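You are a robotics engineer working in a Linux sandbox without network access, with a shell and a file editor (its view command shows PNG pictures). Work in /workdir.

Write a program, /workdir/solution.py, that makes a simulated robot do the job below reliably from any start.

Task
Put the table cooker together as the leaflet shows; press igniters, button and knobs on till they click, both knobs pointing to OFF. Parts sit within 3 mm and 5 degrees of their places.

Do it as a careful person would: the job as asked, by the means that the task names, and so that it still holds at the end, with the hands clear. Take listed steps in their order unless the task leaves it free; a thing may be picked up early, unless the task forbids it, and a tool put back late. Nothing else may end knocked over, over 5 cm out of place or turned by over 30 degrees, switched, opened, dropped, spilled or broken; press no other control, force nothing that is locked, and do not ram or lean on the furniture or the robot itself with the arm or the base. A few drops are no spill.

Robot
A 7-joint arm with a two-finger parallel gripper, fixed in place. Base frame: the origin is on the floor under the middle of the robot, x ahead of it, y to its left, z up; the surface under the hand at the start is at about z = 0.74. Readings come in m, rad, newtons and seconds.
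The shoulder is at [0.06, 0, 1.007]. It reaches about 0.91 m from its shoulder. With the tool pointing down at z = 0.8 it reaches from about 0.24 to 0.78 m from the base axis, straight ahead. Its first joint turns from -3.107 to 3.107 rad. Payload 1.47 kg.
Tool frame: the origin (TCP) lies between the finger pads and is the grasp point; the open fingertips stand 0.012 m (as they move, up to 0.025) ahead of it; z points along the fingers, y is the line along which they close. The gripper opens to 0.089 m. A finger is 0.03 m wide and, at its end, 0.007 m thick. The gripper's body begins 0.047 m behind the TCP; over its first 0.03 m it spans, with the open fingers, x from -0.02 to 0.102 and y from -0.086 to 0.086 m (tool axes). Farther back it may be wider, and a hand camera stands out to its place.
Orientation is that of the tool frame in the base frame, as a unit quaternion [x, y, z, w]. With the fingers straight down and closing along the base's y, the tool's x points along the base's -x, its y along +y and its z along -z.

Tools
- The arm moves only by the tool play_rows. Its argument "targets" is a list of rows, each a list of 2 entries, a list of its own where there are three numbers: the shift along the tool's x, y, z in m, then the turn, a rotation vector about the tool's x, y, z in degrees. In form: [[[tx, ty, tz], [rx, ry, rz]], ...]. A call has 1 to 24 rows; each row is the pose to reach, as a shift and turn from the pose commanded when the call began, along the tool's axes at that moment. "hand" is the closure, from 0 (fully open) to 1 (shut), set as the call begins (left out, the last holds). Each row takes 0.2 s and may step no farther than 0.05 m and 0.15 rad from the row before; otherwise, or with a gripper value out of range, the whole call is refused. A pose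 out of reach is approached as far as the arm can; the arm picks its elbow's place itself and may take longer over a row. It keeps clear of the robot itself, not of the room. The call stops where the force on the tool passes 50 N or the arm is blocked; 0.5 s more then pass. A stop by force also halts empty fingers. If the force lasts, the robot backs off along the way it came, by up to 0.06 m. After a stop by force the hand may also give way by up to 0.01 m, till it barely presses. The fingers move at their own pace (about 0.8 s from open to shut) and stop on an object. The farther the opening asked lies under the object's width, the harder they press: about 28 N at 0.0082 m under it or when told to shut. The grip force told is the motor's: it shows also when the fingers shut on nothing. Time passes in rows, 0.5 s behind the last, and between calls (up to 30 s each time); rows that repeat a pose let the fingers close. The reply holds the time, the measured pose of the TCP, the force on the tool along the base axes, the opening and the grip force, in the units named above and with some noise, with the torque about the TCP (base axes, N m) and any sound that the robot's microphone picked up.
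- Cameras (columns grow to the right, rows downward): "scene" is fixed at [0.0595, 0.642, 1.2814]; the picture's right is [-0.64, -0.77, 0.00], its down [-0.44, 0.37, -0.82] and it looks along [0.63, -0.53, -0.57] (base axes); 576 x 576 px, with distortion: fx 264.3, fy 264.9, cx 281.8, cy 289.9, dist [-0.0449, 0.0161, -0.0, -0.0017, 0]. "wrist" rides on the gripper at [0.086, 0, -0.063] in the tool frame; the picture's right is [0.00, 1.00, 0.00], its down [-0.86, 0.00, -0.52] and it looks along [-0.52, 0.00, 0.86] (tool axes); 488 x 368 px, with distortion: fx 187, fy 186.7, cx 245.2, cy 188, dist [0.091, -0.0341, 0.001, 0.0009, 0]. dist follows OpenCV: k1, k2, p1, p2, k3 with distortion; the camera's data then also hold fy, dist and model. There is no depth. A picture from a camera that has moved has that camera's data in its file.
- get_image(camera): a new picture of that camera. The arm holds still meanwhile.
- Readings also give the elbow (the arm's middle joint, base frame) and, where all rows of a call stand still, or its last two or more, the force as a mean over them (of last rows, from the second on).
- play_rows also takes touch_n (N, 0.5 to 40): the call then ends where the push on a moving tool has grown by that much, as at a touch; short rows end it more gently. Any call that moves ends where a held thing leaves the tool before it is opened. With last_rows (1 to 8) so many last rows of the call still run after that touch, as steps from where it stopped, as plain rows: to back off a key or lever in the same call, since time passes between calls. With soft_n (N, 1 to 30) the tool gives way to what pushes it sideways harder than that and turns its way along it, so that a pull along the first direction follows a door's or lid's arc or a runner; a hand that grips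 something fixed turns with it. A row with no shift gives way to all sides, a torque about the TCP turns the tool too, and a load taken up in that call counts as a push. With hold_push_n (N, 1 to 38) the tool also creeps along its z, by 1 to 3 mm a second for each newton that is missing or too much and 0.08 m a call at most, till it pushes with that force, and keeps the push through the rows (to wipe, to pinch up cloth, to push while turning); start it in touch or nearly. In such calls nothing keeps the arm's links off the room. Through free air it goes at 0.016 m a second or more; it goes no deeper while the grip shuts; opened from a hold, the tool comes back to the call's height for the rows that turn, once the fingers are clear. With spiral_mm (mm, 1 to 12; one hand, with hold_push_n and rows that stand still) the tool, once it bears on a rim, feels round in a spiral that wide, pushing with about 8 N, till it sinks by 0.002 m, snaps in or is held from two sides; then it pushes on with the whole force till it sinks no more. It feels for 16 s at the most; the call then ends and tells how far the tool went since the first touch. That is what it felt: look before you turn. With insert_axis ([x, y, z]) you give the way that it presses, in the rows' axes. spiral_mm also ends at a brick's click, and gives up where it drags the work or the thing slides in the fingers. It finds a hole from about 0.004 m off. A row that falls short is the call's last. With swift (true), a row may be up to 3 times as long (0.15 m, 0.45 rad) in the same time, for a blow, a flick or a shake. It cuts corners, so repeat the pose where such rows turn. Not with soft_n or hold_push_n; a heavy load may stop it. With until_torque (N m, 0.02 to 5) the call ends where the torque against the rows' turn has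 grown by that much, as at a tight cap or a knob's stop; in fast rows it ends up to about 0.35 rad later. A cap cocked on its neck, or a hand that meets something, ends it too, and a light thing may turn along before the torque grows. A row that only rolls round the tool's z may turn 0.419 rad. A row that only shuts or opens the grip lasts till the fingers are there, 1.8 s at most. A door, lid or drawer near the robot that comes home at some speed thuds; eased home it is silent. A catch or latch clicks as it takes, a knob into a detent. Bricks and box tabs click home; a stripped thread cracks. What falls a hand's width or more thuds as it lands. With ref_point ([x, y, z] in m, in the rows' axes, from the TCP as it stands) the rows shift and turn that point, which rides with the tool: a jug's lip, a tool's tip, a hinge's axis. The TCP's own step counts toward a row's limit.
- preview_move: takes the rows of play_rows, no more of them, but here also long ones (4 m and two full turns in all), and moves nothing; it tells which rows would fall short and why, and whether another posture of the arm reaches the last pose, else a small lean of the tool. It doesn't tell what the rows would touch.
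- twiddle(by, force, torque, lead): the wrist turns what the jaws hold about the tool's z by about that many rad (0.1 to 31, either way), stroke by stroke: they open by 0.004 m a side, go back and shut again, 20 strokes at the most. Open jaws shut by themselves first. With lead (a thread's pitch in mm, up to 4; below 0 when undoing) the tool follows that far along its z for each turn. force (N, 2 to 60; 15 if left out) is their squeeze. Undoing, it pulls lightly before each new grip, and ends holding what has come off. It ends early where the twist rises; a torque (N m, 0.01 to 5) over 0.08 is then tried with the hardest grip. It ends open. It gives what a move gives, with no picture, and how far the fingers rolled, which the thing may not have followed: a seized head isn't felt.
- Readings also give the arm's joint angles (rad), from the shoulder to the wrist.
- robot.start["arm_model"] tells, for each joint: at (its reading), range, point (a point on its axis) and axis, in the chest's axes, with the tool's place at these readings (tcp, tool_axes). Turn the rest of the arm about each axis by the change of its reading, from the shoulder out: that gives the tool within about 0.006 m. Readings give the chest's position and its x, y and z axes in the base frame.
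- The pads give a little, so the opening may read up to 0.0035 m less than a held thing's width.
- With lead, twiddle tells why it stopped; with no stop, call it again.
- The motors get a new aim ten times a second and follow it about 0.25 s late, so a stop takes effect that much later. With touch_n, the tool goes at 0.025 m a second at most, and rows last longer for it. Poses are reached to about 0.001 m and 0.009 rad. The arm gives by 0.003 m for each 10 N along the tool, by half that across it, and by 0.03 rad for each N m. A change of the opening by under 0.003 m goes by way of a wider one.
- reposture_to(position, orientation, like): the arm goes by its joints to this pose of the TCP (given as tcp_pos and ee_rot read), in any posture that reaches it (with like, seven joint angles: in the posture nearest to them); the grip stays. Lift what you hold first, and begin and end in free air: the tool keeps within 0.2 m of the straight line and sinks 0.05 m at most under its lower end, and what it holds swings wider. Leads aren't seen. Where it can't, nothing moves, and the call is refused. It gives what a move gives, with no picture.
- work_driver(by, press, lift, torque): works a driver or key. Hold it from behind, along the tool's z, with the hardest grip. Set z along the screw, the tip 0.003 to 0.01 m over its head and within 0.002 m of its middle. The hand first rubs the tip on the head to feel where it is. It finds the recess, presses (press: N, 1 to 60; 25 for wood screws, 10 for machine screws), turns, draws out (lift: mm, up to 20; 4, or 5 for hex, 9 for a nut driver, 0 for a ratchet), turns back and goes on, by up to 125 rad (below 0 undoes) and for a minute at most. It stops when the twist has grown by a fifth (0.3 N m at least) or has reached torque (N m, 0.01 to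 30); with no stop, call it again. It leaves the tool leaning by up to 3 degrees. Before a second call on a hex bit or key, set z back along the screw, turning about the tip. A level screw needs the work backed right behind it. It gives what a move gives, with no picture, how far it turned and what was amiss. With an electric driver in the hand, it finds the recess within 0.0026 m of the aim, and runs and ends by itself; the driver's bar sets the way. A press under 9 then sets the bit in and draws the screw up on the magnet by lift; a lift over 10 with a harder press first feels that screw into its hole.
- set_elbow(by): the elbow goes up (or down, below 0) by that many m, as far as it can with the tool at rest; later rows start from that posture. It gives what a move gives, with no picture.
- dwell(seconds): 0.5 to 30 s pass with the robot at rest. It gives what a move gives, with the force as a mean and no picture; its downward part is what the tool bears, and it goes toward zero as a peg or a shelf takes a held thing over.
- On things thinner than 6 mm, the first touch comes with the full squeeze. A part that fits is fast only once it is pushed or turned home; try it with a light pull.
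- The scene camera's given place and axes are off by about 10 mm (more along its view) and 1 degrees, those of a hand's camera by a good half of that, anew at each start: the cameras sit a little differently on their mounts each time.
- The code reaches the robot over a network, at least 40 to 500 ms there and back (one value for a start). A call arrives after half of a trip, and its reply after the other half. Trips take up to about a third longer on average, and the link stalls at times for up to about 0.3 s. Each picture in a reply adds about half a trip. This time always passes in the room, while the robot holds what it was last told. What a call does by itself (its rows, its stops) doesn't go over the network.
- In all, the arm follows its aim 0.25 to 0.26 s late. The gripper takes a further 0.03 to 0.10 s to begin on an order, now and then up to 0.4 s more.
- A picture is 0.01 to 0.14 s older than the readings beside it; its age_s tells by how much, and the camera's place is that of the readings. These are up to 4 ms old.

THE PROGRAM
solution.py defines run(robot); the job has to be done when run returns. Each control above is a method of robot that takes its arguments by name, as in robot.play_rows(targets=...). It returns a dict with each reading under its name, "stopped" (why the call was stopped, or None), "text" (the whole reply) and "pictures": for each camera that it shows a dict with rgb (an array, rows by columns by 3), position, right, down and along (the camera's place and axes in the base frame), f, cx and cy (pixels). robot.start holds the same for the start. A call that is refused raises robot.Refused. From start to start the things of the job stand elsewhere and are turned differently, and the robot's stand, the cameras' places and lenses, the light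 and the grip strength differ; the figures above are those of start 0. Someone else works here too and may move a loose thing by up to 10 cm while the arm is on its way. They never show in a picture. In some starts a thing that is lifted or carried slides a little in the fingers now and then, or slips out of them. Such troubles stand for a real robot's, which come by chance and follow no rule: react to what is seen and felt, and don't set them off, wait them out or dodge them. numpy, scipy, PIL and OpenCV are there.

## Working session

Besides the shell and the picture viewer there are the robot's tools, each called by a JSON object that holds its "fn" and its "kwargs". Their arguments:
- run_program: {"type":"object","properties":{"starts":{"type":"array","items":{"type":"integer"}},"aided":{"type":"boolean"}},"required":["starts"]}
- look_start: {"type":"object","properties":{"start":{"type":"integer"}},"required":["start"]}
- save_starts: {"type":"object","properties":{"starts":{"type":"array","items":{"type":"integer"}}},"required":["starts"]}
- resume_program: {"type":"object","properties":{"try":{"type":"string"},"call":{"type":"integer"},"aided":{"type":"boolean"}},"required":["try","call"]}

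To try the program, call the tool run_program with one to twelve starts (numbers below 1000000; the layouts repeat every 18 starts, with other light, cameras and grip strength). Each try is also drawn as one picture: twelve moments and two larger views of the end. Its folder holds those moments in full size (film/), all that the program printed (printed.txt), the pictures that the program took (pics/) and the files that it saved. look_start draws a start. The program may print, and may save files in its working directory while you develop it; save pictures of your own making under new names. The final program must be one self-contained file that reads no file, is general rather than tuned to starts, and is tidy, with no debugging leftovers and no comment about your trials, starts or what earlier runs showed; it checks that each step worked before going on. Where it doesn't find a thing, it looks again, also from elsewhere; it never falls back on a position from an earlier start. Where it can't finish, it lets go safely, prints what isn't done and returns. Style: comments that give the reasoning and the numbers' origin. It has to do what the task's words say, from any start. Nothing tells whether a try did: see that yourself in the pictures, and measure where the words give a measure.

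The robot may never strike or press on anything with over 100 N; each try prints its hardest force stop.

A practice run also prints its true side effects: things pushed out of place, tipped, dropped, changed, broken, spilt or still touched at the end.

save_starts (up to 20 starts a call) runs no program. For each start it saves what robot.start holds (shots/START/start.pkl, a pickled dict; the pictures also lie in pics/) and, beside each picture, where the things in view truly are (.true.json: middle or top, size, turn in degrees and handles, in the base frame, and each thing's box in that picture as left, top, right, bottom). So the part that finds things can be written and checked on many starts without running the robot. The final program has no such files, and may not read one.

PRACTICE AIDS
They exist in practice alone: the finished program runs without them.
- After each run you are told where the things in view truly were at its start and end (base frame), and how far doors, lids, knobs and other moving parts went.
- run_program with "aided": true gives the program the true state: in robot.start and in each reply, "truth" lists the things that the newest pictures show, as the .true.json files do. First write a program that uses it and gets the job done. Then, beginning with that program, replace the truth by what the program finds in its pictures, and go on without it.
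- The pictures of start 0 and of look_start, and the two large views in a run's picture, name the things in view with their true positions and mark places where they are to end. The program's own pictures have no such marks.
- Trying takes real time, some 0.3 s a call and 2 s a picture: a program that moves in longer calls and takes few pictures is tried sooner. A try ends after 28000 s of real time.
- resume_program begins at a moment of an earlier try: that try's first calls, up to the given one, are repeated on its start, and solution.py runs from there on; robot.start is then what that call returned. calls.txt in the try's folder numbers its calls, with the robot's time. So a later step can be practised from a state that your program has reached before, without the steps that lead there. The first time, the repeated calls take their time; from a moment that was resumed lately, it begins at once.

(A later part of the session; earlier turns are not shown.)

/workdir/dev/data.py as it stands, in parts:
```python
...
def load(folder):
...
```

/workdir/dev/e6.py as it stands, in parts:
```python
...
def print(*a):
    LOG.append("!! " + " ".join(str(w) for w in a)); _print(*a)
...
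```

```bash
cd /workdir/dev; cat src/b_models.py src/f_cooker.py src/g_parts.py
```

```text
# ------------------------------------------------------------------- models
# The cooker's frame lies in the middle of its top plate: x to the back, y to the left, z up.

TABLE_Z = 0.74          # given; the calibration measures it anew
COOKER_HEIGHT = 0.060
BOARD_HEIGHT = 0.008
WELL_X, WELL_Y = 22, 85
PIN_X = WELL_X - 28.5   # the igniter's pin stands in front of the jet
STEM_X = -82            # the stems of the knobs and of the button
FLOOR = -14             # of the wells
FOOT_CIRCLE = 63.5      # the four holes that take a pan support's feet
QUARTERS = np.arange(4) * np.pi / 2
SIDES = (1, -1)


def cooker_shape():
    solids = [Box(-110, 110, -170, 170, -60, FLOOR), Box(110, 124, -136, -124, -45, -30),
              Box(-110, WELL_X - 48, -170, 170, FLOOR, 0), Box(WELL_X + 48, 110, -170, 170, FLOOR, 0),
              Box(-110, 110, -37, 37, FLOOR, 0), Tube(0, 3, 0, 8, (STEM_X, 0))]
    circles = []
    for side in SIDES:
        well = (WELL_X, side * WELL_Y)
        solids += [Box(-110, 110, side * (WELL_Y + 48), side * 170, FLOOR, 0), Tube(47.3, 70, FLOOR, 0, well),
                   Tube(0, 3, 0, 8, (STEM_X, side * WELL_Y)), Tube(0, 9 + 1.5 * side, FLOOR, 2, well)]
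        circles.append((47.3, 0, *well))
        circles += [(4, 0, *(well + FOOT_CIRCLE * level(a)[:2])) for a in QUARTERS]
    rim = outline([(110, 170, 0), (-110, 170, 0), (-110, -170, 0), (110, -170, 0), (110, 170, 0)])
    return Shape(solids, circles, rim, gap=5)


COOKER = cooker_shape()

# The leaflet is a sheet of 420 x 300 mm that leans back by 30 degrees on a prop.  Its frame lies
# in the middle of its lower edge, with x to the back.
LEAFLET_LEAN = turn([0, 30 * DEG, 0])


def leaflet_shape(half):
    """The sheet, its flat foot and the space of its prop."""
    solids = [Box(0, 4, -half, half, 0, 300, LEAFLET_LEAN), Box(0, 195, -210, 210, 0, 4),
              Box(0, 45, -165, 165, 0, 255, turn([0, 40 * DEG, 0])), Box(40, 195, -165, 165, 0, 60)]
    rim = outline([(0, 210, 0), (0, 210, 300), (0, -210, 300), (0, -210, 0), (0, 210, 0)], LEAFLET_LEAN)
    return Shape(solids, lines=rim, gap=8)


LEAFLET = leaflet_shape(210)
# The middles of its eleven red drawings, in mm along the sheet (to the left, upward).
DRAWINGS = [(s, h) for s in (148, 50, -50, -150) for h in (218, 130)] + [(148, 45), (25, 48), (-125, 46)]


def fingertip(width):
    """How far the fingertips stand ahead of the TCP: their 55 mm links swing from 12 mm to 25 mm."""
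    return 0.012 + np.sqrt(0.055 ** 2 - (width / 2 - 0.009) ** 2) - 0.042


BOARD = Shape([Box(-175, 175, -130, 130, 0, 8)],
              lines=outline([(175, 130, 8), (-175, 130, 8), (-175, -130, 8), (175, -130, 8), (175, 130, 8)]), gap=8)


def gripper_shape(width):
    """The hand in the tool frame, as boxes around what the scene camera shows of it."""
    tip, half = fingertip(width) / MM, width / 2 / MM
    solids = [Box(-30, 30, -53, 53, -72, -100), Box(-38, 38, -50, 50, -100, -175),
              Box(70, 104, -20, 20, -47, -95), Box(30, 80, -7, 7, -80, -130)]
    for s in SIDES:
        solids += [Box(-15, 15, s * half, s * (half + 7), tip, tip - 19),
                   Box(-15.5, 15.5, s * half, s * (half + 13), tip - 19, tip - 44),
                   Box(-20, 20, s * max(half - 12, 0), s * (half + 24), tip - 44, tip - 58),
                   Box(-20, 20, 0, s * (half + 42), tip - 58, tip - 100)]
    return Shape(solids)


def drip_ring():
    return Shape([Tube(35.4, 37.6, 0, 12.7), Tube(37.6, 46, 0, 2), Tube(45.9, 46.5, 0, 10.5), Tube(45.9, 57.8, 10.5, 12.5)],
                 [(35.4, 0), (35.4, 12.7), (37.6, 12.7), (45.9, 12.5), (57.8, 12.2)], gap=5)


def pan_support():
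    solids, lines = [Tube(60.5, 66.2, 8.5, 13)], []
    for a in QUARTERS:
        solids += [Box(34, 67, -2.8, 2.8, 31.6, 41, spin(a)), Box(61, 67, -2.8, 2.8, 13, 31.6, spin(a)),
                   Tube(0, 2.5, 0, 8.5, FOOT_CIRCLE * level(a)[:2])]
        lines += plate([(61, 13), (61, 31.6), (34, 31.6), (34, 41), (67, 41), (67, 13)], 2.8, spin(a))
    return Shape(solids, [(60.5, 8.5), (60.5, 13), (66.2, 8.5), (66.2, 13)], lines, gap=5)


def gas_knob():
    bar = plate([(-14.7, 8.2), (-14.7, 20.6), (14.7, 20.6), (14.7, 8.2)], 5.6)
    bar += [outline([(x, -5.6, 20.6), (x, 5.6, 20.6)])[0] for x in (-14.7, 14.7)]
    return Shape([Tube(0, 15.7, 0, 8.2), Box(-14.7, 14.7, -5.6, 5.6, 8.2, 20.6)], [(15.7, 0), (15.7, 8.2)], bar)


# Colours against the bare table's in the same light, as logarithms of green, red : green and green : blue,
# each with its spreads.
WHITE = (0.33, 0, 0), (0.2, 0.1, 0.12)
METAL = (0.05, 0.02, 0.03), (0.45, 0.1, 0.14)
BRASS = (0.03, 0.2, 0.87), (0.7, 0.2, 0.42)
BLACK = (-1.0, 0, 0.03), (0.4, 0.12, 0.2)
BLUE = (-0.2, -0.36, -0.45), (0.4, 0.2, 0.2)
BOARD_COLOURS = ((-0.15, -0.25, 0.22), (0.6, 0.1, 0.1)), ((0.3, 0.05, 0.48), (0.6, 0.12, 0.14))
GROUNDS = np.array([(0, 0, 0)] + [colour[0] for colour in BOARD_COLOURS])
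LIGHT = -0.8, 0.15  # from deep in the hand's shadow to the brightest part of the table

ALL_ROUND = np.arange(24) * 15 * DEG


class Pinch:
    """A way to take a part: the pads close along one of the headings on a spot of this width.  The spot lies
    at height z, and by aside (along the closing line, across it) off the part's axis.  The fingers' lowest
    corner goes one of the depths below the spot; the first is the best."""

    def __init__(self, width, z, depths, headings=ALL_ROUND, aside=(0, 0), cost=0.0):
        self.width, self.depths, self.headings, self.cost = width * MM, np.array(depths) * MM, headings, cost
        self.spot = np.array([*aside, z]) * MM


class Kind:
    """A sort of part.  It stands on its frame's origin with z up, on a foot of this radius.  Its colour
    shows on the circle face (r, z).  Unless it is round, it looks the same after a turn by period."""

    def __init__(self, name, count, shape, colour, face, foot, pinches, period=0):
        self.name, self.count, self.shape, self.colour, self.pinches = name, count, shape, colour, pinches
        self.face, self.foot, self.period = circle(*np.array(face) * MM, 0.02)[0], foot * MM, period
        self.round_shape = Shape([s for s in shape.solids if isinstance(s, Tube)], shape.circles, gap=shape.gap / MM)
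        self.rolls = bool(not period and shape.height > shape.radius)  # tall enough to stay on its side

    def coloured(self, pose):
        """Points that show its colour at this pose."""
        return pose(np.outer(np.linspace(0.2, 0.7, 6), self.shape.height * UP) if pose.lying else self.face)


def burner_body(size, r, neck):
    shape = Shape([Tube(0, r, 0, 21.5), Tube(5.6, neck, 21.5, 27)],
                  [(r, 0.3), (r, 21.5), (neck, 21.5), (neck - 0.7, 27), (5.6, 27)])
    return Kind(f"{size} burner body", 1, shape, METAL, ((r + neck) / 2, 21.5), r, [Pinch(2 * r, 19.5, (6, 9, 4))])


def flame_crown(size, r, bore):
    shape = Shape([Tube(bore, r, 0, 11.9)], [(r, 0.8), (r, 11.7), (bore, 11.9), (bore, 0)])
    return Kind(f"{size} flame crown", 1, shape, BRASS, (bore + 3.5, 11.9), r - 1, [Pinch(2 * r, 9, (6, 7.3, 4.5))])


def flame_cap(size, r, spigot):
    shape = Shape([Tube(0, spigot, 0, 7), Tube(0, r, 7, 10.4)], [(r - 0.1, 7), (r + 0.1, 10.4)])
    return Kind(f"{size} flame cap", 1, shape, BLACK, (0.75 * r, 10.4), spigot, [Pinch(2 * r, 8.8, (4, 5.5, 7))])


IGNITER = Kind("igniter", 2, Shape([Tube(0, 5.1, 0, 17.8), Tube(0, 0.8, 17.8, 21)], [(5.1, 0.2), (5.1, 17.8)], gap=1.5),
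               WHITE, (2.8, 17.8), 5.1, [Pinch(10.2, 15.5, (7, 9, 5))])
# The ring is wider than the jaws: one finger goes into its hole, the other outside of its flange.
RING = Kind("drip ring", 2, drip_ring(), METAL, (52, 12.5), 46, [Pinch(25.5, 11.5, (5, 7, 9.8), aside=(45, 0))])
BODIES = burner_body("large", 20.9, 13.8), burner_body("small", 17, 9.8)
CROWNS = flame_crown("large", 28, 14.5), flame_crown("small", 22, 10.5)
CAPS = flame_cap("large", 28.8, 13.5), flame_cap("small", 22.8, 9.5)
SUPPORT = Kind("pan support", 2, pan_support(), BLACK, (63.3, 13), 63.5,
               [Pinch(5.6, 37, (9, 12, 6), QUARTERS, aside=(0, 50))], np.pi / 2)
# A knob's white mark points along its x.  It is taken across its bar, or else by the bar's ends.
KNOB = Kind("gas knob", 2, gas_knob(), BLACK, (11, 10), 15.7,
            [Pinch(11.2, 18, (7.5, 6, 4.5), QUARTERS[1::2]), Pinch(29.4, 18, (7.5, 6), QUARTERS[::2], cost=0.35)], np.pi)
BUTTON = Kind("spark button", 1, Shape([Tube(0, 9.7, 0, 14)], [(9.7, 0.6), (9.7, 14)], gap=2),
              BLUE, (5, 14), 9.7, [Pinch(19.8, 11.5, (7.5, 9, 5))])
KINDS = (SUPPORT, RING, *CROWNS, *CAPS, *BODIES, KNOB, BUTTON, IGNITER)


class Seat:
    """A part's place in the cooker's frame.  If it misses its hole, it comes to rest higher by entry."""

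    def __init__(self, kind, x, side, z, entry, clicks=False):
        self.kind, self.entry, self.clicks, self.part = kind, entry * MM, clicks, None
        self.pose = Pose(np.array([x, side * WELL_Y, z]) * MM)
        self.name = {1: "left ", 0: "", -1: "right "}[side if kind.count > 1 else 0] + kind.name
        # OFF is printed behind each knob, along the cooker's x.
        self.yaws = {KNOB: [0.0], SUPPORT: QUARTERS}.get(kind, ALL_ROUND)


def leaflet_steps():
    """The leaflet's steps 2 to 9 in their order; the large burner is the left one."""
    def pair(kinds, x, z, entry, clicks=False):
        return [Seat(kind, x, side, z, entry, clicks) for kind, side in zip(kinds, SIDES)]

    return (pair([IGNITER] * 2, PIN_X, FLOOR, 9, clicks=True) + pair([RING] * 2, WELL_X, -11, 11)
            + pair(BODIES, WELL_X, FLOOR, 15) + pair(CROWNS, WELL_X, 8, 5.5) + pair(CAPS, WELL_X, 14, 6)
            + pair([SUPPORT] * 2, WELL_X, -7.5, 7.5) + pair([KNOB] * 2, STEM_X, 0, 8, clicks=True)
            + [Seat(BUTTON, STEM_X, 0, 0, 8, clicks=True)])


# ------------------------------------------------ finding the cooker and the leaflet

def mean_at(views, points, image, screens=()):
    """The mean of image(view), stretched from -1 to 1, over the views that show each point; 0 where none does."""
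    total = count = 0
    for view in views:
        seen = view.sees(points, screens)
        total, count = total + seen * (2 * sample(image(view), view.project(points)) - 1), count + seen
    return total / np.maximum(count, 1)


def red_at(views, points):
    return mean_at(views, points, lambda view: view.redness)


PATCH_GAP = 6 * MM
FLAT = (0.01, 0.01, 1e-5, 1e-5, 1e-5, 0.05)  # the spreads of a pose that lies flat at a known height


def spot_patch(values, shape, yaws, holes=lambda x, y: False):
    """For each yaw, how well the values on the ground grid fit (up to 1) a patch of the shape's size."""
    half = np.abs(shape.bounds[0][:2])
    for yaw in yaws:
        local = grid(0.24, 0.24, PATCH_GAP) @ spin(yaw)[:, :2]
        inside = (np.abs(local) < half).all(2) & ~np.array(holes(local[..., 0] / MM, local[..., 1] / MM))
        rest = (np.abs(local) < half + 0.025).all(2) & ~inside
        template = (inside / inside.sum() - rest / rest.sum()) / 2
        yield yaw, cv2.filter2D(values.astype(np.float32), -1, template, borderType=cv2.BORDER_CONSTANT)


def spot_cooker(views, z):
    """The cooker's rough pose, from the red of its top plate, and how well that fits (up to 1)."""
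    ground, best = grid(0.9, 0.9, PATCH_GAP) + z * UP, (-1, None)
    for yaw, scores in spot_patch(red_at(views, ground), COOKER, np.arange(0, 360, 3) * DEG,
                                  lambda x, y: np.hypot(x - WELL_X, abs(y) - WELL_Y) < 47):
        scores[ground @ level(yaw) < 0] = -1  # its knobs face whoever is to work at it
        if scores.max() > best[0]:
            best = scores.max(), Pose(ground.reshape(-1, 3)[scores.argmax()], spin(yaw))
    return best[::-1]


def calibrate(mount, views, rough):
    """Finds the hand camera's true place on the tool, together with the cooker's pose, from views of the
    cooker with the hand turned and leaned in several ways.  Returns that pose."""
    mount.match_readings(views)
    corners, sightings = COOKER.points[::20], []
    for view in views:
        view.update()
        pose = best_match(COOKER, rough, [view], grid(0.026, 0.026, 1.5 * MM), turns_about(UP, 3, 1.5))[0]
        pose = fit_pose(COOKER, pose, [view], [0.01] * 3 + [0.03] * 3, (5, 3, 2))[0]
        sightings.append(view.project(pose(corners)))

    def model(x, view):
        return rough.varied(np.array([*x[:3], 0, 0, x[3]])), view.tool @ mount.reported.varied(x[4:])

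    spreads = np.array([0.05, 0.05, 0.01, 0.1] + [0.01] * 3 + [0.02] * 3)

    def misfit(x):
        gaps = [(view.lens((model(x, view)[1].inverse() @ model(x, view)[0])(corners)) - pixels)[view.within(pixels)]
                for view, pixels in zip(views, sightings)]
        return np.concatenate([np.vstack(gaps).ravel(), x / spreads])

    first = least_squares(misfit, np.zeros(10), x_scale=spreads, loss="cauchy", f_scale=2).x
    x, shares = fit_edges(COOKER, views, lambda x, view: model(first + x, view), spreads, (3, 2, 1.5, 1, 1))
    if np.median(shares[:, 0]) < 0.45:
        raise Trouble("the cooker's edges don't fit the pictures")
    mount.error = (first + x)[4:]
    for view in views:
        view.update()
    return model(first + x, views[0])[0]


def spot_leaflet(views, cooker):
    """The leaflet's rough pose behind the cooker, by its red drawings and the paper between them, or None."""
    paper = [(s, h) for s in (100, 0, -100) for h in (174, 262)] + [(0, 130), (0, 218)]
    red, white = (np.array([(0, s + aside, h) for s, h in spots for aside in (-12, 12)]) @ LEAFLET_LEAN.T * MM
                  for spots in (DRAWINGS, paper))
    feet, best = cooker(grid(0.11, 0.16, 0.01).reshape(-1, 1, 3) + [0.24, 0, -COOKER_HEIGHT]), (0.25, None)
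    for yaw in np.arange(-18, 19, 3) * DEG:
        R = spin(yaw) @ cooker.R
        scores = red_at(views, feet + red @ R.T).mean(1) - red_at(views, feet + white @ R.T).mean(1)
        if scores.max() > best[0]:
            best = scores.max(), Pose(feet[scores.argmax(), 0], R)
    return best[1]


def fit_leaflet(views, table):
    screens = [table.cooker]
    pose = best_match(LEAFLET, table.leaflet.pose, views, grid(0.03, 0.03, 2 * MM), turns_about(UP, 6, 1), screens)[0]
    table.leaflet.pose = fit_pose(LEAFLET, pose, views, FLAT, (3, 2, 1.5), screens)[0]


def table_grey(views, table):
    """The bare table's shades: the median of the least coloured third of what lies around the cooker."""
    ground = table.cooker.pose(grid(0.22, 0.5, 0.01) - COOKER_HEIGHT * UP)
    shades = np.vstack([sample(view.shades, view.project(ground))[view.sees(ground, table.fixtures) > 0]
                        for view in views])
    return np.median(shades[np.argsort(norm(shades[:, 1:]))[:len(shades) // 3]], 0)


def find_boards(views, table):
    """The green and the yellow board, as far as they are there."""
    ground = table.cooker.pose(grid(0.42, 0.66, PATCH_GAP) + (BOARD_HEIGHT - COOKER_HEIGHT) * UP)
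    for colour in BOARD_COLOURS:
        values = mean_at(views, ground, lambda view: table.likeness(view.shades, colour, (0, 0)).astype(np.float32),
                         table.fixtures)
        yaw, scores = max(spot_patch(values, BOARD, np.arange(0, 180, 2) * DEG), key=lambda s: s[1].max())
        if scores.max() > 0.2:
            pose = Pose(ground.reshape(-1, 3)[scores.argmax()] - BOARD_HEIGHT * UP, spin(yaw) @ table.cooker.pose.R)
            pose = best_match(BOARD, pose, views, grid(0.012, 0.012, MM), turns_about(UP, 2, 0.5), table.fixtures)[0]
            yield Body(BOARD, fit_pose(BOARD, pose, views, FLAT, (2, 1.5, 1), table.fixtures)[0])


# ------------------------------------------------------------ finding the parts

PLAUSIBLE = 0.27  # a true part scores from 0.35 up, shadows and the table's rim mostly under 0.25


def best_views(views, point, screens, count):
    """The views that show the point nearest and most from above."""
    def nearness(view):
        return unit(view.camera.p - point)[2] / norm(view.camera.p - point)

    views = sorted(views, key=nearness, reverse=True)[:count + 3]
    merits = np.array([nearness(view) * view.sees(point + grid(0.012, 0.012, 0.024), screens).mean() for view in views])
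    return [views[i] for i in np.argsort(-merits)[:count] if merits[i] > 0.45 * merits.max()]


def colour_match(kind, pose, views, table, screens):
    """How much of the part's face has the right colour, from 0 to 1; highlights may spoil half of it.
    The ground around the part tells how deep a shadow lies on it."""
    around = pose(kind.shape.height / 2 * UP) + (kind.shape.radius + 7 * MM) * level(ALL_ROUND)
    around[:, 2] = pose.p[2]
    matches = []
    for view in views:
        own, ground = (sample(view.shades, view.project(points))[view.sees(points, hiding) > 0] for points, hiding
                       in ((kind.coloured(pose), screens), (around, [*screens, Body(kind.shape, pose)])))
        matches += list(table.likeness(own, kind.colour, table.light(ground)))
    return np.percentile(matches, 65) if matches else 0.0


def fallen_poses(kind, area, table, screens):
    """For each attitude in which a fallen part may rest, its origins and axes when it is let down on the
    points of the area's grid.  It stays tilted only on uneven ground; elsewhere the origin is not a number."""
    gap = norm(area[1, 0] - area[0, 0])
    rim = int(np.hypot(kind.shape.radius, kind.shape.height) / gap) + 1
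    wider = np.pad(area, ((rim, rim), (rim, rim), (0, 0)), "reflect", reflect_type="odd")
    ground = table.heights(wider.reshape(-1, 3), screens).reshape(wider.shape[:2])
    size = 2 * int(kind.shape.radius / gap) + 3
    even = (ndimage.maximum_filter(ground, size) == ndimage.minimum_filter(ground, size))[rim:-rim, rim:-rim]
    steps = np.array([area[1, 0] - area[0, 0], area[0, 1] - area[0, 0]]).T / gap ** 2
    middle = kind.shape.height / 2 * UP
    for tilt, count in [(0, 1), (9, 6), (18, 10), (28, 12)] + [(90, 24)] * kind.rolls:
        for yaw in np.arange(count) * 2 * np.pi / count:
            R = turn(tilt * DEG * level(yaw))
            points, z = (kind.round_shape.surface - middle) @ R.T, np.zeros(area.shape[:2])
            for (i, j), low in zip(np.round(points @ steps).astype(int) + rim, points[:, 2]):
                z = np.maximum(z, ground[i:i + z.shape[0], j:j + z.shape[1]] - low)
            z[even & (tilt % 90 > 0)] = np.nan
            origins = np.column_stack([area.reshape(-1, 3)[:, :2], z.ravel()]) - R @ middle
            yield origins, np.tile(R[:, 2], (len(origins), 1))


def edge_map(kind, origins, axes, tiles, table):
    """How well the edges fit a part of this kind at each of these origins and axes.  Within a tile,
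    those with nearly the same axis and height share one outline."""
    scores = np.zeros(len(origins))
    keys = np.round(np.column_stack([axes[:, :2] / 0.09, (origins[:, 2] - table.z) / 0.03])) @ [1, 100, 10000]
    for members, views in tiles:
        for key in np.unique(keys[members][np.isfinite(keys[members])]):
            group = members[keys[members] == key]
            R = align(UP, axes[group].mean(0))
            face = origins[group, None] + kind.coloured(Pose(R=R))[::len(kind.face) // 4]
            group = group[table.likeness(sample(views[0].shades, views[0].project(face)), kind.colour).max(1) > 0.12]
            if len(group):
                pose = Pose(origins[group].mean(0), R)
                match, seen = np.sum([edge_scores(kind.round_shape, pose, view, origins[group] - pose.p, (), 50)
                                      for view in views], 0)
                scores[group] = match / (seen + 0.4)
    return scores


def rests_flat(kind, pose, table, screens):
    """Whether the ground under the part's middle is the highest under it, and it rests on that ground.
    A pan support needs even ground under all of its feet."""
    middle = pose(kind.shape.height / 2 * UP)
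    inner, outer = (table.heights(middle + r * level(ALL_ROUND), screens) for r in (0.35 * kind.foot, kind.foot + 2 * MM))
    lowest = pose(kind.shape.surface)[:, 2].min()
    return ((outer if kind is SUPPORT else inner).min() > max(inner.max(), outer.max()) - 0.1 * MM
            and abs(lowest - inner.max()) < 2.5 * MM and abs(wrap(pose.tilt, np.pi / 2)) < 3 * DEG)


def fit_part(kind, pose, views, table, screens):
    """The part with its pose refined.  Its score tells how well the edges and the colour agree."""
    flat = rests_flat(kind, pose, table, screens)
    sway = 0.002 if flat or kind is IGNITER and not pose.lying else min(0.12, 3 * MM / kind.foot)
    spreads = [0.004, 0.004, 0.0002 if flat else 0.002, sway, sway, 0.1 if kind.period or pose.lying else 1e-5]
    pose, shares = fit_pose(kind.shape, pose, views, spreads, (3, 2, 1.5, 1), screens)
    if kind is KNOB and mark_contrast(pose, views) < 0:
        pose = Pose(pose.p, pose.R @ spin(np.pi))
    if kind is IGNITER and pose.lying and pin_contrast(pose, views) < 0:
        pose = Pose(pose(18 * MM * UP), spin(np.pi) @ pose.R)
    share = shares[:, 0] @ shares[:, 1] / (shares[:, 1].sum() + 0.2)
    return Part(kind, pose, views, share * colour_match(kind, pose, views, table, screens) ** 0.5)


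def line_contrast(line, aside, views):
    """How much brighter a line of points shows than its neighbours to both sides, summed over the views."""
    total = 0.0
    for view in views:
        middle, left, right = (sample(view.shades, view.project(line + k * aside))[:, 0].mean() for k in (0, 1, -1))
        total += (middle - (left + right) / 2) * view.sees(line).min()
    return total


def mark_contrast(pose, views):
    """How much better a white line shows on the half of the knob's bar along its x than on the other."""
    line = np.linspace([4, 0, 20.6], [12, 0, 20.6], 9) * MM
    return sum(half * line_contrast(pose(line * [half, 1, 1]), 3.5 * MM * pose.R[:, 1], views) for half in SIDES)


def pin_contrast(pose, views):
    """How much better the dark electrode shows at the top of a lying igniter than at its foot."""
    aside = 2.2 * MM * unit(np.cross(pose.axis, UP))
    return sum(-end * line_contrast(pose(np.outer(9 + end * np.linspace(10.2, 11.8, 4), MM * UP)), aside, views)
               for end in SIDES)


def sightings(kinds, views, table, area, screens, spare=3, fallen=False):
    """Likely parts of these kinds on the area's grid, the best first.  None of them run into each other.
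    They stand on the table or on a board; if fallen, they may lie on anything and in any way."""
    points = area.reshape(-1, 3)
    vacant = np.arange(len(points))
    if not fallen:
        vacant = vacant[np.all([body.shape.distance(body.pose.local(points)) > 0.003 for body in table.fixtures], 0)]
    tops = np.column_stack([points[:, :2], table.heights(points, [table.cooker]) + 0.015])
    keys = np.floor(points[vacant, :2] / 0.06) @ [1, 100]
    tiles = [vacant[keys == key] for key in np.unique(keys)]
    tiles = [(members, best_views(views, tops[members].mean(0), table.fixtures, 2 + fallen)) for members in tiles]
    found = []
    for kind in kinds:
        peaks = []
        for origins, axes in fallen_poses(kind, area, table, screens) if fallen else [table.resting(points, kind.foot)]:
            scores = edge_map(kind, origins, axes, [tile for tile in tiles if tile[1]], table)
            best = (scores == ndimage.maximum_filter(scores.reshape(area.shape[:2]), 7).ravel()) & (scores > 0.12)
            peaks += zip(scores[best], origins[best], axes[best])
        # The kinds come by size.  What clearly is a larger part is not searched for smaller ones.
        taken = screens + [part for part in found if part.score > 0.4 and part.shape.radius > 1.5 * kind.shape.radius]
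        hopefuls = []
        for score, origin, axis in sorted(peaks, key=lambda peak: -peak[0]):
            part = Part(kind, Pose(origin, align(UP, axis)))
            if len(hopefuls) < 20 + 20 * fallen and (fallen or not any(part.overlaps(other) for other in taken)):
                part.views = best_views(views, part.middle, table.fixtures, 4)
                if part.views:
                    part.score = score * colour_match(kind, part.pose, part.views, table, screens) ** 0.5
                    hopefuls.append(part)
        for part in sorted(hopefuls, key=lambda part: -part.score)[:kind.count + spare]:
            if kind.period:
                turns = turns_about(part.pose.axis, kind.period / 2 / DEG, 4 if kind is SUPPORT else 12)
                part.pose = best_match(kind.shape, part.pose, part.views, grid(2 * MM, 2 * MM, MM), turns, screens)[0]
            found.append(fit_part(kind, part.pose, part.views, table, screens))
    chosen = []
    for part in sorted(found, key=lambda part: -part.score):
        if part.score > PLAUSIBLE and not any(part.overlaps(other) for other in ([] if fallen else screens) + chosen):
            chosen.append(part)
    return chosen
```

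```bash
cd /workdir/dev; cat src/c_camera.py; cat rec.py e6.py ed.py mk.py
```

```text
# ------------------------------------------------------------------ cameras

def reported_camera(picture):
    u, _, v = np.linalg.svd(np.column_stack([picture["right"], picture["down"], picture["along"]]))
    return Pose(picture["position"], u @ v)


def reported_tool(reply):
    return Pose(reply["tcp_pos"], Rotation.from_quat(reply["ee_rot"]).as_matrix())


class Mount:
    """How the hand camera sits on the tool: as reported, and with the error that the calibration finds."""

    def __init__(self, start):
        self.reported = reported_tool(start).inverse() @ reported_camera(start["pictures"]["wrist"])
        self.bias = np.zeros(3)   # of the camera's reported place against the TCP's, in base axes
        self.error = np.zeros(6)  # shift and turn of the true camera, in tool axes

    @property
    def camera(self):
        return self.reported.varied(self.error)

    def tool(self, picture):
        return reported_camera(picture).shifted(-self.bias) @ self.reported.inverse()

    def match_readings(self, views):
        """Makes the tool's pose from a picture agree with the TCP readings, which steer the arm."""
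        cameras = [reported_camera(view.picture) for view in views]
        R = Rotation.from_matrix([view.reading.R.T @ c.R for view, c in zip(views, cameras)]).mean().as_matrix()
        rows = [np.hstack([c.R @ R.T, np.eye(3)]) for c in cameras] + [0.3 * np.eye(6)[3:]]
        gaps = [c.p - view.reading.p for view, c in zip(views, cameras)] + [np.zeros(3)]
        x = np.linalg.lstsq(np.vstack(rows), np.concatenate(gaps), rcond=None)[0]
        self.reported, self.bias = Pose(x[:3], R), x[3:]


def sample(image, pixels, how=cv2.INTER_LINEAR):
    """The image at these pixel positions (any shape that ends in 2); zero outside of it."""
    flat = pixels.reshape(-1, 2)
    block = np.zeros((-(-len(flat) // 512) * 512 + 512, 2), np.float32)
    block[:len(flat)] = flat
    values = cv2.remap(image, block.reshape(-1, 512, 2), None, how)
    return values.reshape(len(block), *image.shape[2:])[:len(flat)].reshape(pixels.shape[:-1] + image.shape[2:])


class View:
    """One picture with its camera.  Without a mount it is the scene camera's."""

    def __init__(self, picture, mount=None, reply=None):
        self.picture, self.mount, self.rgb = picture, mount, picture["rgb"]
        if mount:
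            self.reading = reported_tool(reply)
            self.hand = gripper_shape(reply["width"])
            del self.hand.solids[2]  # the camera's own housing
        self.update()

    def update(self):
        """Takes over the mount's newest calibration."""
        self.__dict__.pop("free", None)
        if self.mount:
            self.tool = self.mount.tool(self.picture)
            self.camera = self.tool @ self.mount.camera
        else:
            self.camera = reported_camera(self.picture)

    def lens(self, X):
        """Pixels of points in the camera's frame."""
        c = self.picture
        k1, k2, p1, p2, k3 = c.get("dist", np.zeros(5))
        depth = np.maximum(X[..., 2], 1e-4)
        x, y = np.clip(X[..., 0] / depth, -9, 9), np.clip(X[..., 1] / depth, -9, 9)
        r2 = np.minimum(x * x + y * y, 3.0)  # the polynomial folds back beyond the picture's corners
        gain = 1 + r2 * (k1 + r2 * (k2 + r2 * k3))
        return np.stack([c["cx"] + c["f"] * (x * gain + 2 * p1 * x * y + p2 * (r2 + 2 * x * x)),
                         c["cy"] + c.get("fy", c["f"]) * (y * gain + p1 * (r2 + 2 * y * y) + 2 * p2 * x * y)], -1)

    def project(self, X):
        return self.lens(self.camera.local(X))

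    def within(self, pixels, border=3):
        return ((pixels >= border) & (pixels < np.array(self.rgb.shape[1::-1]) - border)).all(-1)

    def sees(self, X, screens=()):
        """1 for each point that is in the picture and hidden neither by the hand nor by a screen."""
        seen = sample(self.free, self.project(X), cv2.INTER_NEAREST) * (self.camera.local(X)[..., 2] > 0.02)
        for screen in screens if seen.any() else ():
            seen *= ~screen.hides(X.reshape(-1, 3), self.camera.p).reshape(seen.shape)
        return seen

    @cached_property
    def free(self):
        """1 where the picture isn't covered by the hand."""
        mask = np.ones(self.rgb.shape[:2], np.uint8)
        for solid in self.hand.solids if self.mount else ():
            X = self.mount.camera.local(solid.surface(10 * MM))
            X = X[X[:, 2] > 0.3 * norm(X)]
            if len(X):
                cv2.fillConvexPoly(mask, cv2.convexHull(self.lens(X).round().astype(np.int32)), 0)
        return cv2.erode(mask, np.ones((5, 5), np.uint8), borderValue=0).astype(np.float32)

    @cached_property
    def colour(self):
        return self.rgb.astype(np.float32)

    @cached_property
    def shades(self):
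        """Logarithms of green, red : green and green : blue.  A shadow or a colour cast only shifts them."""
        r, g, b = np.moveaxis(np.log(cv2.GaussianBlur(self.colour, (0, 0), 0.6) + 6), 2, 0)
        return np.stack([g, r - g, g - b], -1)

    @cached_property
    def tone(self):
        """Square roots of the colours, scaled to 255: an edge in a shadow then counts nearly as much."""
        return cv2.GaussianBlur(16 * np.sqrt(self.colour + 4), (0, 0), 0.6)

    @cached_property
    def gradients(self):
        return [cv2.Scharr(self.tone, cv2.CV_32F, *axis, scale=1 / 32) for axis in ((1, 0), (0, 1))]

    @cached_property
    def grain(self):
        """The gradient that counts as no edge: most of a picture is smooth, so its median is noise."""
        gx, gy = self.gradients
        return max(1.2, 2 * float(np.median(np.sqrt((gx * gx + gy * gy).sum(2)))))

    @cached_property
    def field(self):
        """Edge directions as vectors at twice their angle, so that the sign of the contrast drops out;
        they reach length 1 on any clear edge, and are widened to forgive a pixel of misfit."""
        gx, gy = self.gradients
        tensor = np.stack([(gx * gx - gy * gy).sum(2), (2 * gx * gy).sum(2), (gx * gx + gy * gy).sum(2)], -1)
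        tensor = cv2.GaussianBlur(tensor, (0, 0), 0.7)
        return tensor[..., :2] / (tensor[..., 2:] + (2.5 * self.grain) ** 2)

    @cached_property
    def redness(self):
        """0 to 1.  The enamel has twice as much red as green and about as much blue as green;
        wood, brass and the yellow board all lack blue."""
        r, g, b = np.moveaxis(cv2.GaussianBlur(self.colour, (0, 0), 0.8) + 8, 2, 0)
        return np.clip((np.log(r / g) - 0.8 * np.abs(np.log(g / b)) - 0.12) / 0.3, 0, 1)


# ------------------------------------------------------------- edge fitting

def seen_edges(shape, pose, view, screens):
    """The edge points of a shape at this pose that the view can see, and their tangents (shape's frame)."""
    points, tangents = shape.edges(pose.local(view.camera.p))
    world = pose(points)
    keep = view.within(view.project(world))
    for screen in [*screens, *([Body(view.hand, view.tool)] if view.mount else [])]:
        keep &= ~screen.hides(world, view.camera.p)
    return points[keep], tangents[keep], keep.mean() if len(keep) else 0.0


def image_normals(view, in_camera, points, tangents):
    pixels = view.lens(in_camera(points))
    along = unit(view.lens(in_camera(points + 0.2 * MM * tangents)) - pixels)
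    return pixels, along[:, ::-1] * [1, -1]


def find_edges(view, pixels, normals, reach):
    """For each pixel, the offset along its normal to the best edge within reach, and whether there is one."""
    steps = np.arange(-np.ceil(2 * reach) - 2, np.ceil(2 * reach) + 3) / 2
    profile = sample(view.tone, pixels[:, None] + steps[:, None] * normals[:, None], cv2.INTER_CUBIC)
    slope, steps = norm(profile[:, 2:] - profile[:, :-2]), steps[1:-1]
    before, peak, after = slope[:, :-2], slope[:, 1:-1], slope[:, 2:]
    merit = np.sqrt(peak) * np.exp(-0.5 * (steps[1:-1] / reach) ** 2) * ((peak >= before) & (peak >= after))
    best = np.arange(len(pixels)), merit.argmax(1)
    before, peak, after = before[best], peak[best], after[best]
    offsets = steps[1:-1][best[1]] + 0.25 * (before - after) / np.minimum(before - 2 * peak + after, -1e-6)
    field = sample(view.field, pixels + np.clip(offsets, -reach, reach)[:, None] * normals)
    parallel = (unit(field) * doubled(normals)).sum(1) > 0.6  # within 27 degrees
    return offsets, (merit[best] > 0) & (peak > 1.5 * view.grain) & parallel


def doubled(normals):
    return np.stack([normals[:, 0] ** 2 - normals[:, 1] ** 2, 2 * normals[:, 0] * normals[:, 1]], -1)


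def fit_edges(shape, views, model, spreads, reaches, screens=()):
    """Fits the parameters x of model(x, view) -> (shape's pose, camera's pose) to the edges in the views.

    x starts at 0 and is held there by the spreads (its standard deviations).  The edges are searched anew
    within each of the reaches (pixels).  Returns x and, for each view, the share of the visible edge
    points that lie on an edge of the picture and the share of the edges that is visible.
    """
    spreads = np.asarray(spreads, float)
    x = np.zeros(len(spreads))

    def in_camera(x, view):
        pose, camera = model(x, view)
        return camera.inverse() @ pose

    for reach in (*reaches, None):
        found, shares = [], []
        for view in views:
            relative = in_camera(x, view)
            points, tangents, visible = seen_edges(shape, view.camera @ relative, view, screens)
            pixels, normals = image_normals(view, relative, points, tangents)
            offsets, good = find_edges(view, pixels, normals, reach or 1.0)
            found.append((view, points[good], (pixels + offsets[:, None] * normals)[good], normals[good]))
            shares.append(((good & (np.abs(offsets) < 0.75)).sum() / (len(good) + 2), visible))
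        if reach is None:
            return x, np.array(shares)

        def misfit(x):
            return np.concatenate([((view.lens(in_camera(x, view)(points)) - pixels) * normals).sum(1)
                                   for view, points, pixels, normals in found])

        errors = misfit(x)
        slopes = np.column_stack([(misfit(x + step) - errors) / 0.01 for step in np.diag(0.01 * spreads)])
        step = np.zeros(len(x))
        for _ in range(4):  # Cauchy weights, so that the edges of other things hardly pull
            weighted = slopes.T / (1 + ((errors + slopes @ step) / (0.3 * reach)) ** 2)
            step = -np.linalg.solve(weighted @ slopes + np.eye(len(x)), weighted @ errors + x / spreads)
        x = x + step * spreads


def fit_pose(shape, pose, views, spreads, reaches, screens=()):
    """Fits the pose of a thing at rest."""
    x, shares = fit_edges(shape, views, lambda x, view: (pose.varied(x), view.camera), spreads, reaches, screens)
    return pose.varied(x), shares


def edge_scores(shape, pose, view, shifts, screens=(), count=90):
    """How well the edges match (about 0 in clutter, up to 1) at each small shift of the pose, and the
    share of them that is in sight.  The outline is projected once and slid over the picture."""
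    points, tangents = shape.edges(pose.local(view.camera.p))
    some = np.linspace(0, len(points) - 1, min(count, len(points))).astype(int)
    points, tangents = points[some], tangents[some]
    clear = np.ones(len(points), bool)
    for screen in screens if len(points) else ():
        clear &= ~screen.hides(pose(points), view.camera.p)
    pixels, normals = image_normals(view, view.camera.inverse() @ pose, points[clear], tangents[clear])
    slopes = (view.project(pose(points[clear]) + MM * np.eye(3)[:, None]) - pixels) / MM
    pixels = pixels + np.tensordot(shifts, slopes, 1)
    free = sample(view.free, pixels, cv2.INTER_NEAREST)
    match = (sample(view.field, pixels) * doubled(normals)).sum(2)
    return (match * free).sum(1) / max(len(points), 1), free.sum(1) / max(len(points), 1)


def best_match(shape, pose, views, shifts, turns=np.zeros((1, 3)), screens=()):
    """The pose with the best match of the edges among these shifts and turns (base axes), and its score."""
    shifts, best = shifts.reshape(-1, 3), (-np.inf, pose)
    middle = pose(shape.bounds[1][2] / 2 * UP)
    for vector in turns:
        turned = Pose(middle + turn(vector) @ (pose.p - middle), turn(vector) @ pose.R)
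        match, seen = np.sum([edge_scores(shape, turned, view, shifts, screens, 160) for view in views], 0)
        scores = match / np.maximum(seen, 0.4)
        if scores.max() > best[0]:
            best = scores.max(), turned.shifted(shifts[scores.argmax()])
    return best[::-1]


def turns_about(axis, span, gap):
    return spread(-span * DEG, span * DEG, gap * DEG)[:, None] * axis


def grid(half_x, half_y, gap):
    x, y = np.meshgrid(spread(-half_x, half_x, gap), spread(-half_y, half_y, gap), indexing="ij")
    return np.stack([x, y, 0 * x], -1)
import pickle, time as _time
_look, _scene = Arm.look, Arm.look_scene
REC = []
def _keep(view, arm):
    r = {k: arm.reply[k] for k in ("tcp_pos", "ee_rot", "width", "time_s") if k in arm.reply}
    REC.append(dict(picture=view.picture, reply=r, wrist=view.mount is not None, tag=TAG[0], rgb=view.rgb))
    return view
TAG = [""]
Arm.look = lambda self: _keep(_look(self), self)
Arm.look_scene = lambda self: _keep(_scene(self), self)
class Spy:
    def __init__(self, robot):
        self.r, self.start, self.Refused, self.truth, self.calls = robot, robot.start, robot.Refused, [], 0
    def __getattr__(self, name):
        def call(**kw):
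            out = getattr(self.r, name)(**kw); self.calls += 1
            if out.get("truth"): self.truth.append((len(REC), out["truth"]))
            return out
        return call
_play = Arm.play
def _play2(self, poses, **options):
    try:
        return _play(self, poses, **options)
    finally:
        r = self.reply
        if r.get("heard") and "snap" not in str(r["heard"]): log("heard", r["heard"])
        if r.get("would fall short") or "short by" in r["text"]: log("short:", r["text"][max(r["text"].find("short by") - 90, 0):][:130].replace("\n", " "))
        if r["stopped"] and not options.get("touch_n") and not options.get("spiral_mm"): log("stop:", r["stopped"])
Arm.play = _play2
import traceback
LOG = []
def log(*words):
    s = " ".join(str(w) for w in words); LOG.append(f"[{SPY[0].calls} p{len(REC)} t{JOB[0].arm.reply['time_s']:.0f}] " + s)
    if not str(words[0])[0].islower() or " " in str(words[0]): TAG[0] = str(words[0])[:28]
SPY, JOB = [None], [None]
_print = print
def print(*a):
    LOG.append("!! " + " ".join(str(w) for w in a)); _print(*a)
_init = Job.__init__
def _init2(self, robot):
    _init(self, robot); JOB[0] = self
Job.__init__ = _init2
_run = run
def run(robot):
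    robot = SPY[0] = Spy(robot); t0 = _time.time()
    try:
        _run(robot)
    except BaseException:
        LOG.append(traceback.format_exc()); _print(traceback.format_exc()[-700:])
    finally:
        pickle.dump(dict(start=robot.start, rec=REC, truth=robot.truth), open("rec.pkl", "wb"))
        open("log.txt", "w").write("\n".join(LOG) + "\n")
        _print("calls", robot.calls, "time", JOB[0].arm.reply["time_s"], round(_time.time() - t0), "cpu", round(_time.process_time()))
def sub(f,a,b,n=1):
    f='/workdir/dev/src/'+f; s=open(f).read(); assert s.count(a)==n,(f,a,s.count(a)); open(f,'w').write(s.replace(a,b))
def cut(f,a,b,new):
    f='/workdir/dev/src/'+f; s=open(f).read(); assert s.count(a)==1,(a,s.count(a)); i=s.index(a); j=s.index(b,i) if b else len(s); open(f,'w').write(s[:i]+new+s[j:])
import glob,sys
s=''.join(open(f).read() for f in sorted(glob.glob('/workdir/dev/src/*.py')))
open('/workdir/dev/sol.py','w').write(s)
if len(sys.argv)>1:
    if sys.argv[1]!='-': s+='\n\n'+''.join(open('/workdir/dev/'+f).read() for f in sys.argv[1:])
    open('/workdir/solution.py','w').write(s)
```

```bash
cd /workdir/runs; for s in 5 8 13 11; do echo == $s; tail -12 012_start$s/log.txt | cut -c1-220; done
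```

```text
== 5
[373 p69 t562] in hand [0.76 0.8 ] [-1.5  0.3 -0. ] [ 0.3  3.1 -0.2]
[373 p69 t562] cooker [-0.4 -0.2  0. ] [[0.82 0.3 ]]
[378 p69 t567] over [ 0.2 -1.   0. ] [ 0.4  0.2 -0. ]
[379 p69 t568] touch 9.0 drop 0.0 False
[380 p69 t571] spiral [ 0.9 -0.3  0.7] True stopped in row 4: it sank and bears again, or is held from t
[384 p70 t574] seated [ 0.2 -0.5  0. ] [-0.9 -1.9 -1.5] [0.64 0.64] 1.4
[384 p70 t574] right gas knob direct R 0.33 tilt 0 lean 0 0 roll 1.0 0.1 [0.416 0.049 0.8  ]
[387 p70 t588] short: ach, approached as far as the arm can: row 7 (row 7: the arm would meet the robot's body; short by 0.0 m and 0.07 rad) joints allo
[387 p70 t588] short: ach, approached as far as the arm can: row 7 (row 7: the arm would meet the robot's body; short by 0.0 m and 0.07 rad) joints allo
!! Stopping: row 1 steps farther than a row can; nothing moved
[388 p70 t589] short: ach, approached as far as the arm can: row 1 (row 1: the arm would meet the robot's body; short by 0.017 m and 0.0 rad) joints all
!! Not done: right gas knob, spark button.
== 8
[330 p66 t641] hover [ 0.2 -0.   0.1] 0 0.63 0.59 3
[336 p66 t651] grip 11.8 11.2 [-0.4  0.4 -0.1] [-0.2, -0.6, -0.1]
[341 p67 t661] in hand [0.61 0.54] [-1.4  0.3 -0.2] [-0.1  1.3  0.6]
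[341 p67 t661] cooker [0.5 0.6 0. ] [[0.79 0.32]]
[346 p67 t668] over [-0.1  1.  -0.3] [-0.2 -0.  -0.1]
[347 p67 t671] touch 0.7 drop 0.0 True
[351 p68 t675] seated [0.7 0.3 0. ] [-2.  -1.6 -0.3] [0.64 0.65] 1.46
[351 p68 t675] right gas knob direct R 0.37 tilt 0 lean 0 0 roll 1.8 0.2 [0.366 0.048 0.799]
[354 p68 t692] short: ched as far as the arm can: row 15 (row 15: joint 2, 7 at its end (1 is at the shoulder); short by 0.001 m and 0.07 rad) joints al
[354 p68 t692] short: ched as far as the arm can: row 15 (row 15: joint 2, 7 at its end (1 is at the shoulder); short by 0.001 m and 0.07 rad) joints al
!! Stopping: row 1 steps farther than a row can; nothing moved
!! Not done: right gas knob, spark button.
== 13
[286 p59 t510] grip 11.8 11.2 [-0.1  0.6  0. ] [-0.4, -0.7, 4.8]
[290 p60 t517] in hand [0.52 0.47] [-0.9  0.2 -0.1] [-0.3  1.3  0.1]
[290 p60 t517] cooker [0.1 0.  0. ] [[0.74 0.36]]
[295 p60 t523] over [-0.2  0.2  0.1] [ 0.2 -0.2 -0. ]
[296 p60 t526] touch 0.8 drop 0.0 True
[300 p61 t529] seated [ 0.7 -0.1  0. ] [-0.7 -1.4 -1. ] [0.57 0.56] 1.54
[300 p61 t529] right gas knob direct R 0.4 tilt 0 lean 0 0 roll 1.0 -2.7 [0.416 0.149 0.8  ]
[303 p61 t544] short: ach, approached as far as the arm can: row 6 (row 6: the arm would meet the robot's body; short by 0.0 m and 0.122 rad) joints all
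[303 p61 t544] short: ach, approached as far as the arm can: row 6 (row 6: the arm would meet the robot's body; short by 0.0 m and 0.122 rad) joints all
!! Stopping: row 1 steps farther than a row can; nothing moved
[304 p61 t545] short: ach, approached as far as the arm can: row 1 (row 1: the arm would meet the robot's body; short by 0.016 m and 0.0 rad) joints all
!! Not done: right gas knob, spark button.
== 11
[65 p21 t137] seated [ 0.2 -1.   0. ] [ 0.1 -0.   0. ] [0.51 0.51] 
[71 p24 t145] fallen [([0.525, 0.689, 0.75], 85, 90, np.float64(0.54))]
[71 p24 t145] right igniter halt R 0.86 tilt 85 lean 48 43 roll -1.0 2.5 [ 0.549 -0.105  0.752]
[73 p25 t154] hover [ 0.1  0.3 -2.1] 86 0.54 0.58 3
[76 p25 t159] grip 9.7 10.2 [-0.7  0.1 -0. ] [-0.1, 0.1, -0.2]
[82 p26 t176] in hand [0.37 0.41] [-3.4  0.1  3.3] [-0.  -7.4  0. ]
[85 p27 t179] in hand [0.6  0.53] [-0.   0.1  0.2] [-0.   0.6  0. ]
[87 p27 t185] set down -1.1 0
[93 p27 t203] short: roached as far as the arm can: row 12 (row 12: joint 7 at its end (1 is at the shoulder); short by 0.0 m and 0.122 rad) joints all
[93 p27 t203] short: roached as far as the arm can: row 12 (row 12: joint 7 at its end (1 is at the shoulder); short by 0.0 m and 0.122 rad) joints all
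!! Stopping: row 1 steps farther than a row can; nothing moved
!! Not done: right igniter, left drip ring, right drip ring, large burner body, small burner body, large flame crown, small flame crown, large flame cap, small flame cap, left pan support, right pan support, left gas kno
```

```bash
cd /workdir/runs; ls 012_start5; tail -8 012_start5/calls.txt | cut -c1-1500; cat 012_start5/printed.txt | tail
```

```text
calls.txt
film
film.png
log.txt
pics
printed.txt
rec.pkl
solution.py
381 572.1 s play_rows
382 573.3 s play_rows
383 574.3 s play_rows
384 574.4 s get_image
385 580.4 s play_rows
386 585.8 s play_rows
387 587.8 s play_rows
388 588.7 s play_rows
right igniter: the small burner body was no longer where it had been seen
Stopping: row 1 steps farther than a row can; nothing moved
Not done: right gas knob, spark button.
calls 388 time 588.7 1344 cpu 110
```

```bash
cd /workdir/runs; grep -n "short:" 01*/log.txt | cut -c1-220 | awk 'NR%2==1' | head -70
```

```text
012_start11/log.txt:18:[93 p27 t203] short: roached as far as the arm can: row 12 (row 12: joint 7 at its end (1 is at the shoulder); short by 0.0 m and 0.122 rad) joints all
012_start13/log.txt:112:[303 p61 t544] short: ach, approached as far as the arm can: row 6 (row 6: the arm would meet the robot's body; short by 0.0 m and 0.122 rad) joints all
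012_start13/log.txt:115:[304 p61 t545] short: ach, approached as far as the arm can: row 1 (row 1: the arm would meet the robot's body; short by 0.016 m and 0.0 rad) joints all
012_start5/log.txt:130:[387 p70 t588] short: ach, approached as far as the arm can: row 7 (row 7: the arm would meet the robot's body; short by 0.0 m and 0.07 rad) joints allo
012_start8/log.txt:122:[354 p68 t692] short: ched as far as the arm can: row 15 (row 15: joint 2, 7 at its end (1 is at the shoulder); short by 0.001 m and 0.07 rad) joints al
```

```bash
cd /workdir/runs; sed -n 118,132p 012_start5/log.txt | cut -c1-250; ls 012_start5/film 012_start5/pics | tail -30 | head -60; python3 -c "
import json;print(json.load(open('012_start5/pics/'+sorted(__import__('os').listdir('012_start5/pics'))[-2])))" | cut -c1-900
```

```text
[358 p67 t541] seated [1.6 0.1 0. ] [ 0.3 -0.1  0.1] [0.69 0.68] 
[358 p67 t541] left gas knob direct R 0.38 tilt 0 lean 0 0 roll 0.3 -2.6 [0.416 0.219 0.8  ]
[360 p68 t544] hover [-0.3 -0.5  0.1] 0 0.65 0.62 3
[368 p68 t553] grip 12.2 11.2 [-1.1  0.5  0. ] [-0.7, 0.4, 0.9]
[373 p69 t562] in hand [0.76 0.8 ] [-1.5  0.3 -0. ] [ 0.3  3.1 -0.2]
[373 p69 t562] cooker [-0.4 -0.2  0. ] [[0.82 0.3 ]]
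[378 p69 t567] over [ 0.2 -1.   0. ] [ 0.4  0.2 -0. ]
[379 p69 t568] touch 9.0 drop 0.0 False
[380 p69 t571] spiral [ 0.9 -0.3  0.7] True stopped in row 4: it sank and bears again, or is held from t
[384 p70 t574] seated [ 0.2 -0.5  0. ] [-0.9 -1.9 -1.5] [0.64 0.64] 1.4
[384 p70 t574] right gas knob direct R 0.33 tilt 0 lean 0 0 roll 1.0 0.1 [0.416 0.049 0.8  ]
[387 p70 t588] short: ach, approached as far as the arm can: row 7 (row 7: the arm would meet the robot's body; short by 0.0 m and 0.07 rad) joints allo
[387 p70 t588] short: ach, approached as far as the arm can: row 7 (row 7: the arm would meet the robot's body; short by 0.0 m and 0.07 rad) joints allo
!! Stopping: row 1 steps farther than a row can; nothing moved
[388 p70 t589] short: ach, approached as far as the arm can: row 1 (row 1: the arm would meet the robot's body; short by 0.017 m and 0.0 rad) joints all
308_wrist.json
308_wrist.png
319_wrist.json
319_wrist.png
329_wrist.json
329_wrist.png
332_wrist.json
332_wrist.png
344_wrist.json
344_wrist.png
353_wrist.json
353_wrist.png
356_wrist.json
356_wrist.png
364_wrist.json
364_wrist.png
374_wrist.json
374_wrist.png
377_wrist.json
377_wrist.png
385_wrist.json
385_wrist.png
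395_wrist.json
395_wrist.png
397_wrist.json
397_wrist.png
411_wrist.json
411_wrist.png
422_wrist.json
422_wrist.png
{'position': [0.3254, 0.2168, 0.9514], 'right': [0.0012, 1.0, 0.0108], 'down': [0.8412, -0.0068, 0.5407], 'along': [0.5407, 0.0085, -0.8412], 'f': 187.0, 'cx': 245.2, 'cy': 188.0, 'fy': 186.7, 'dist': [0.091, -0.0341, 0.001, 0.0009, 0], 'model': 'radial', 'age_s': 0.048}
```

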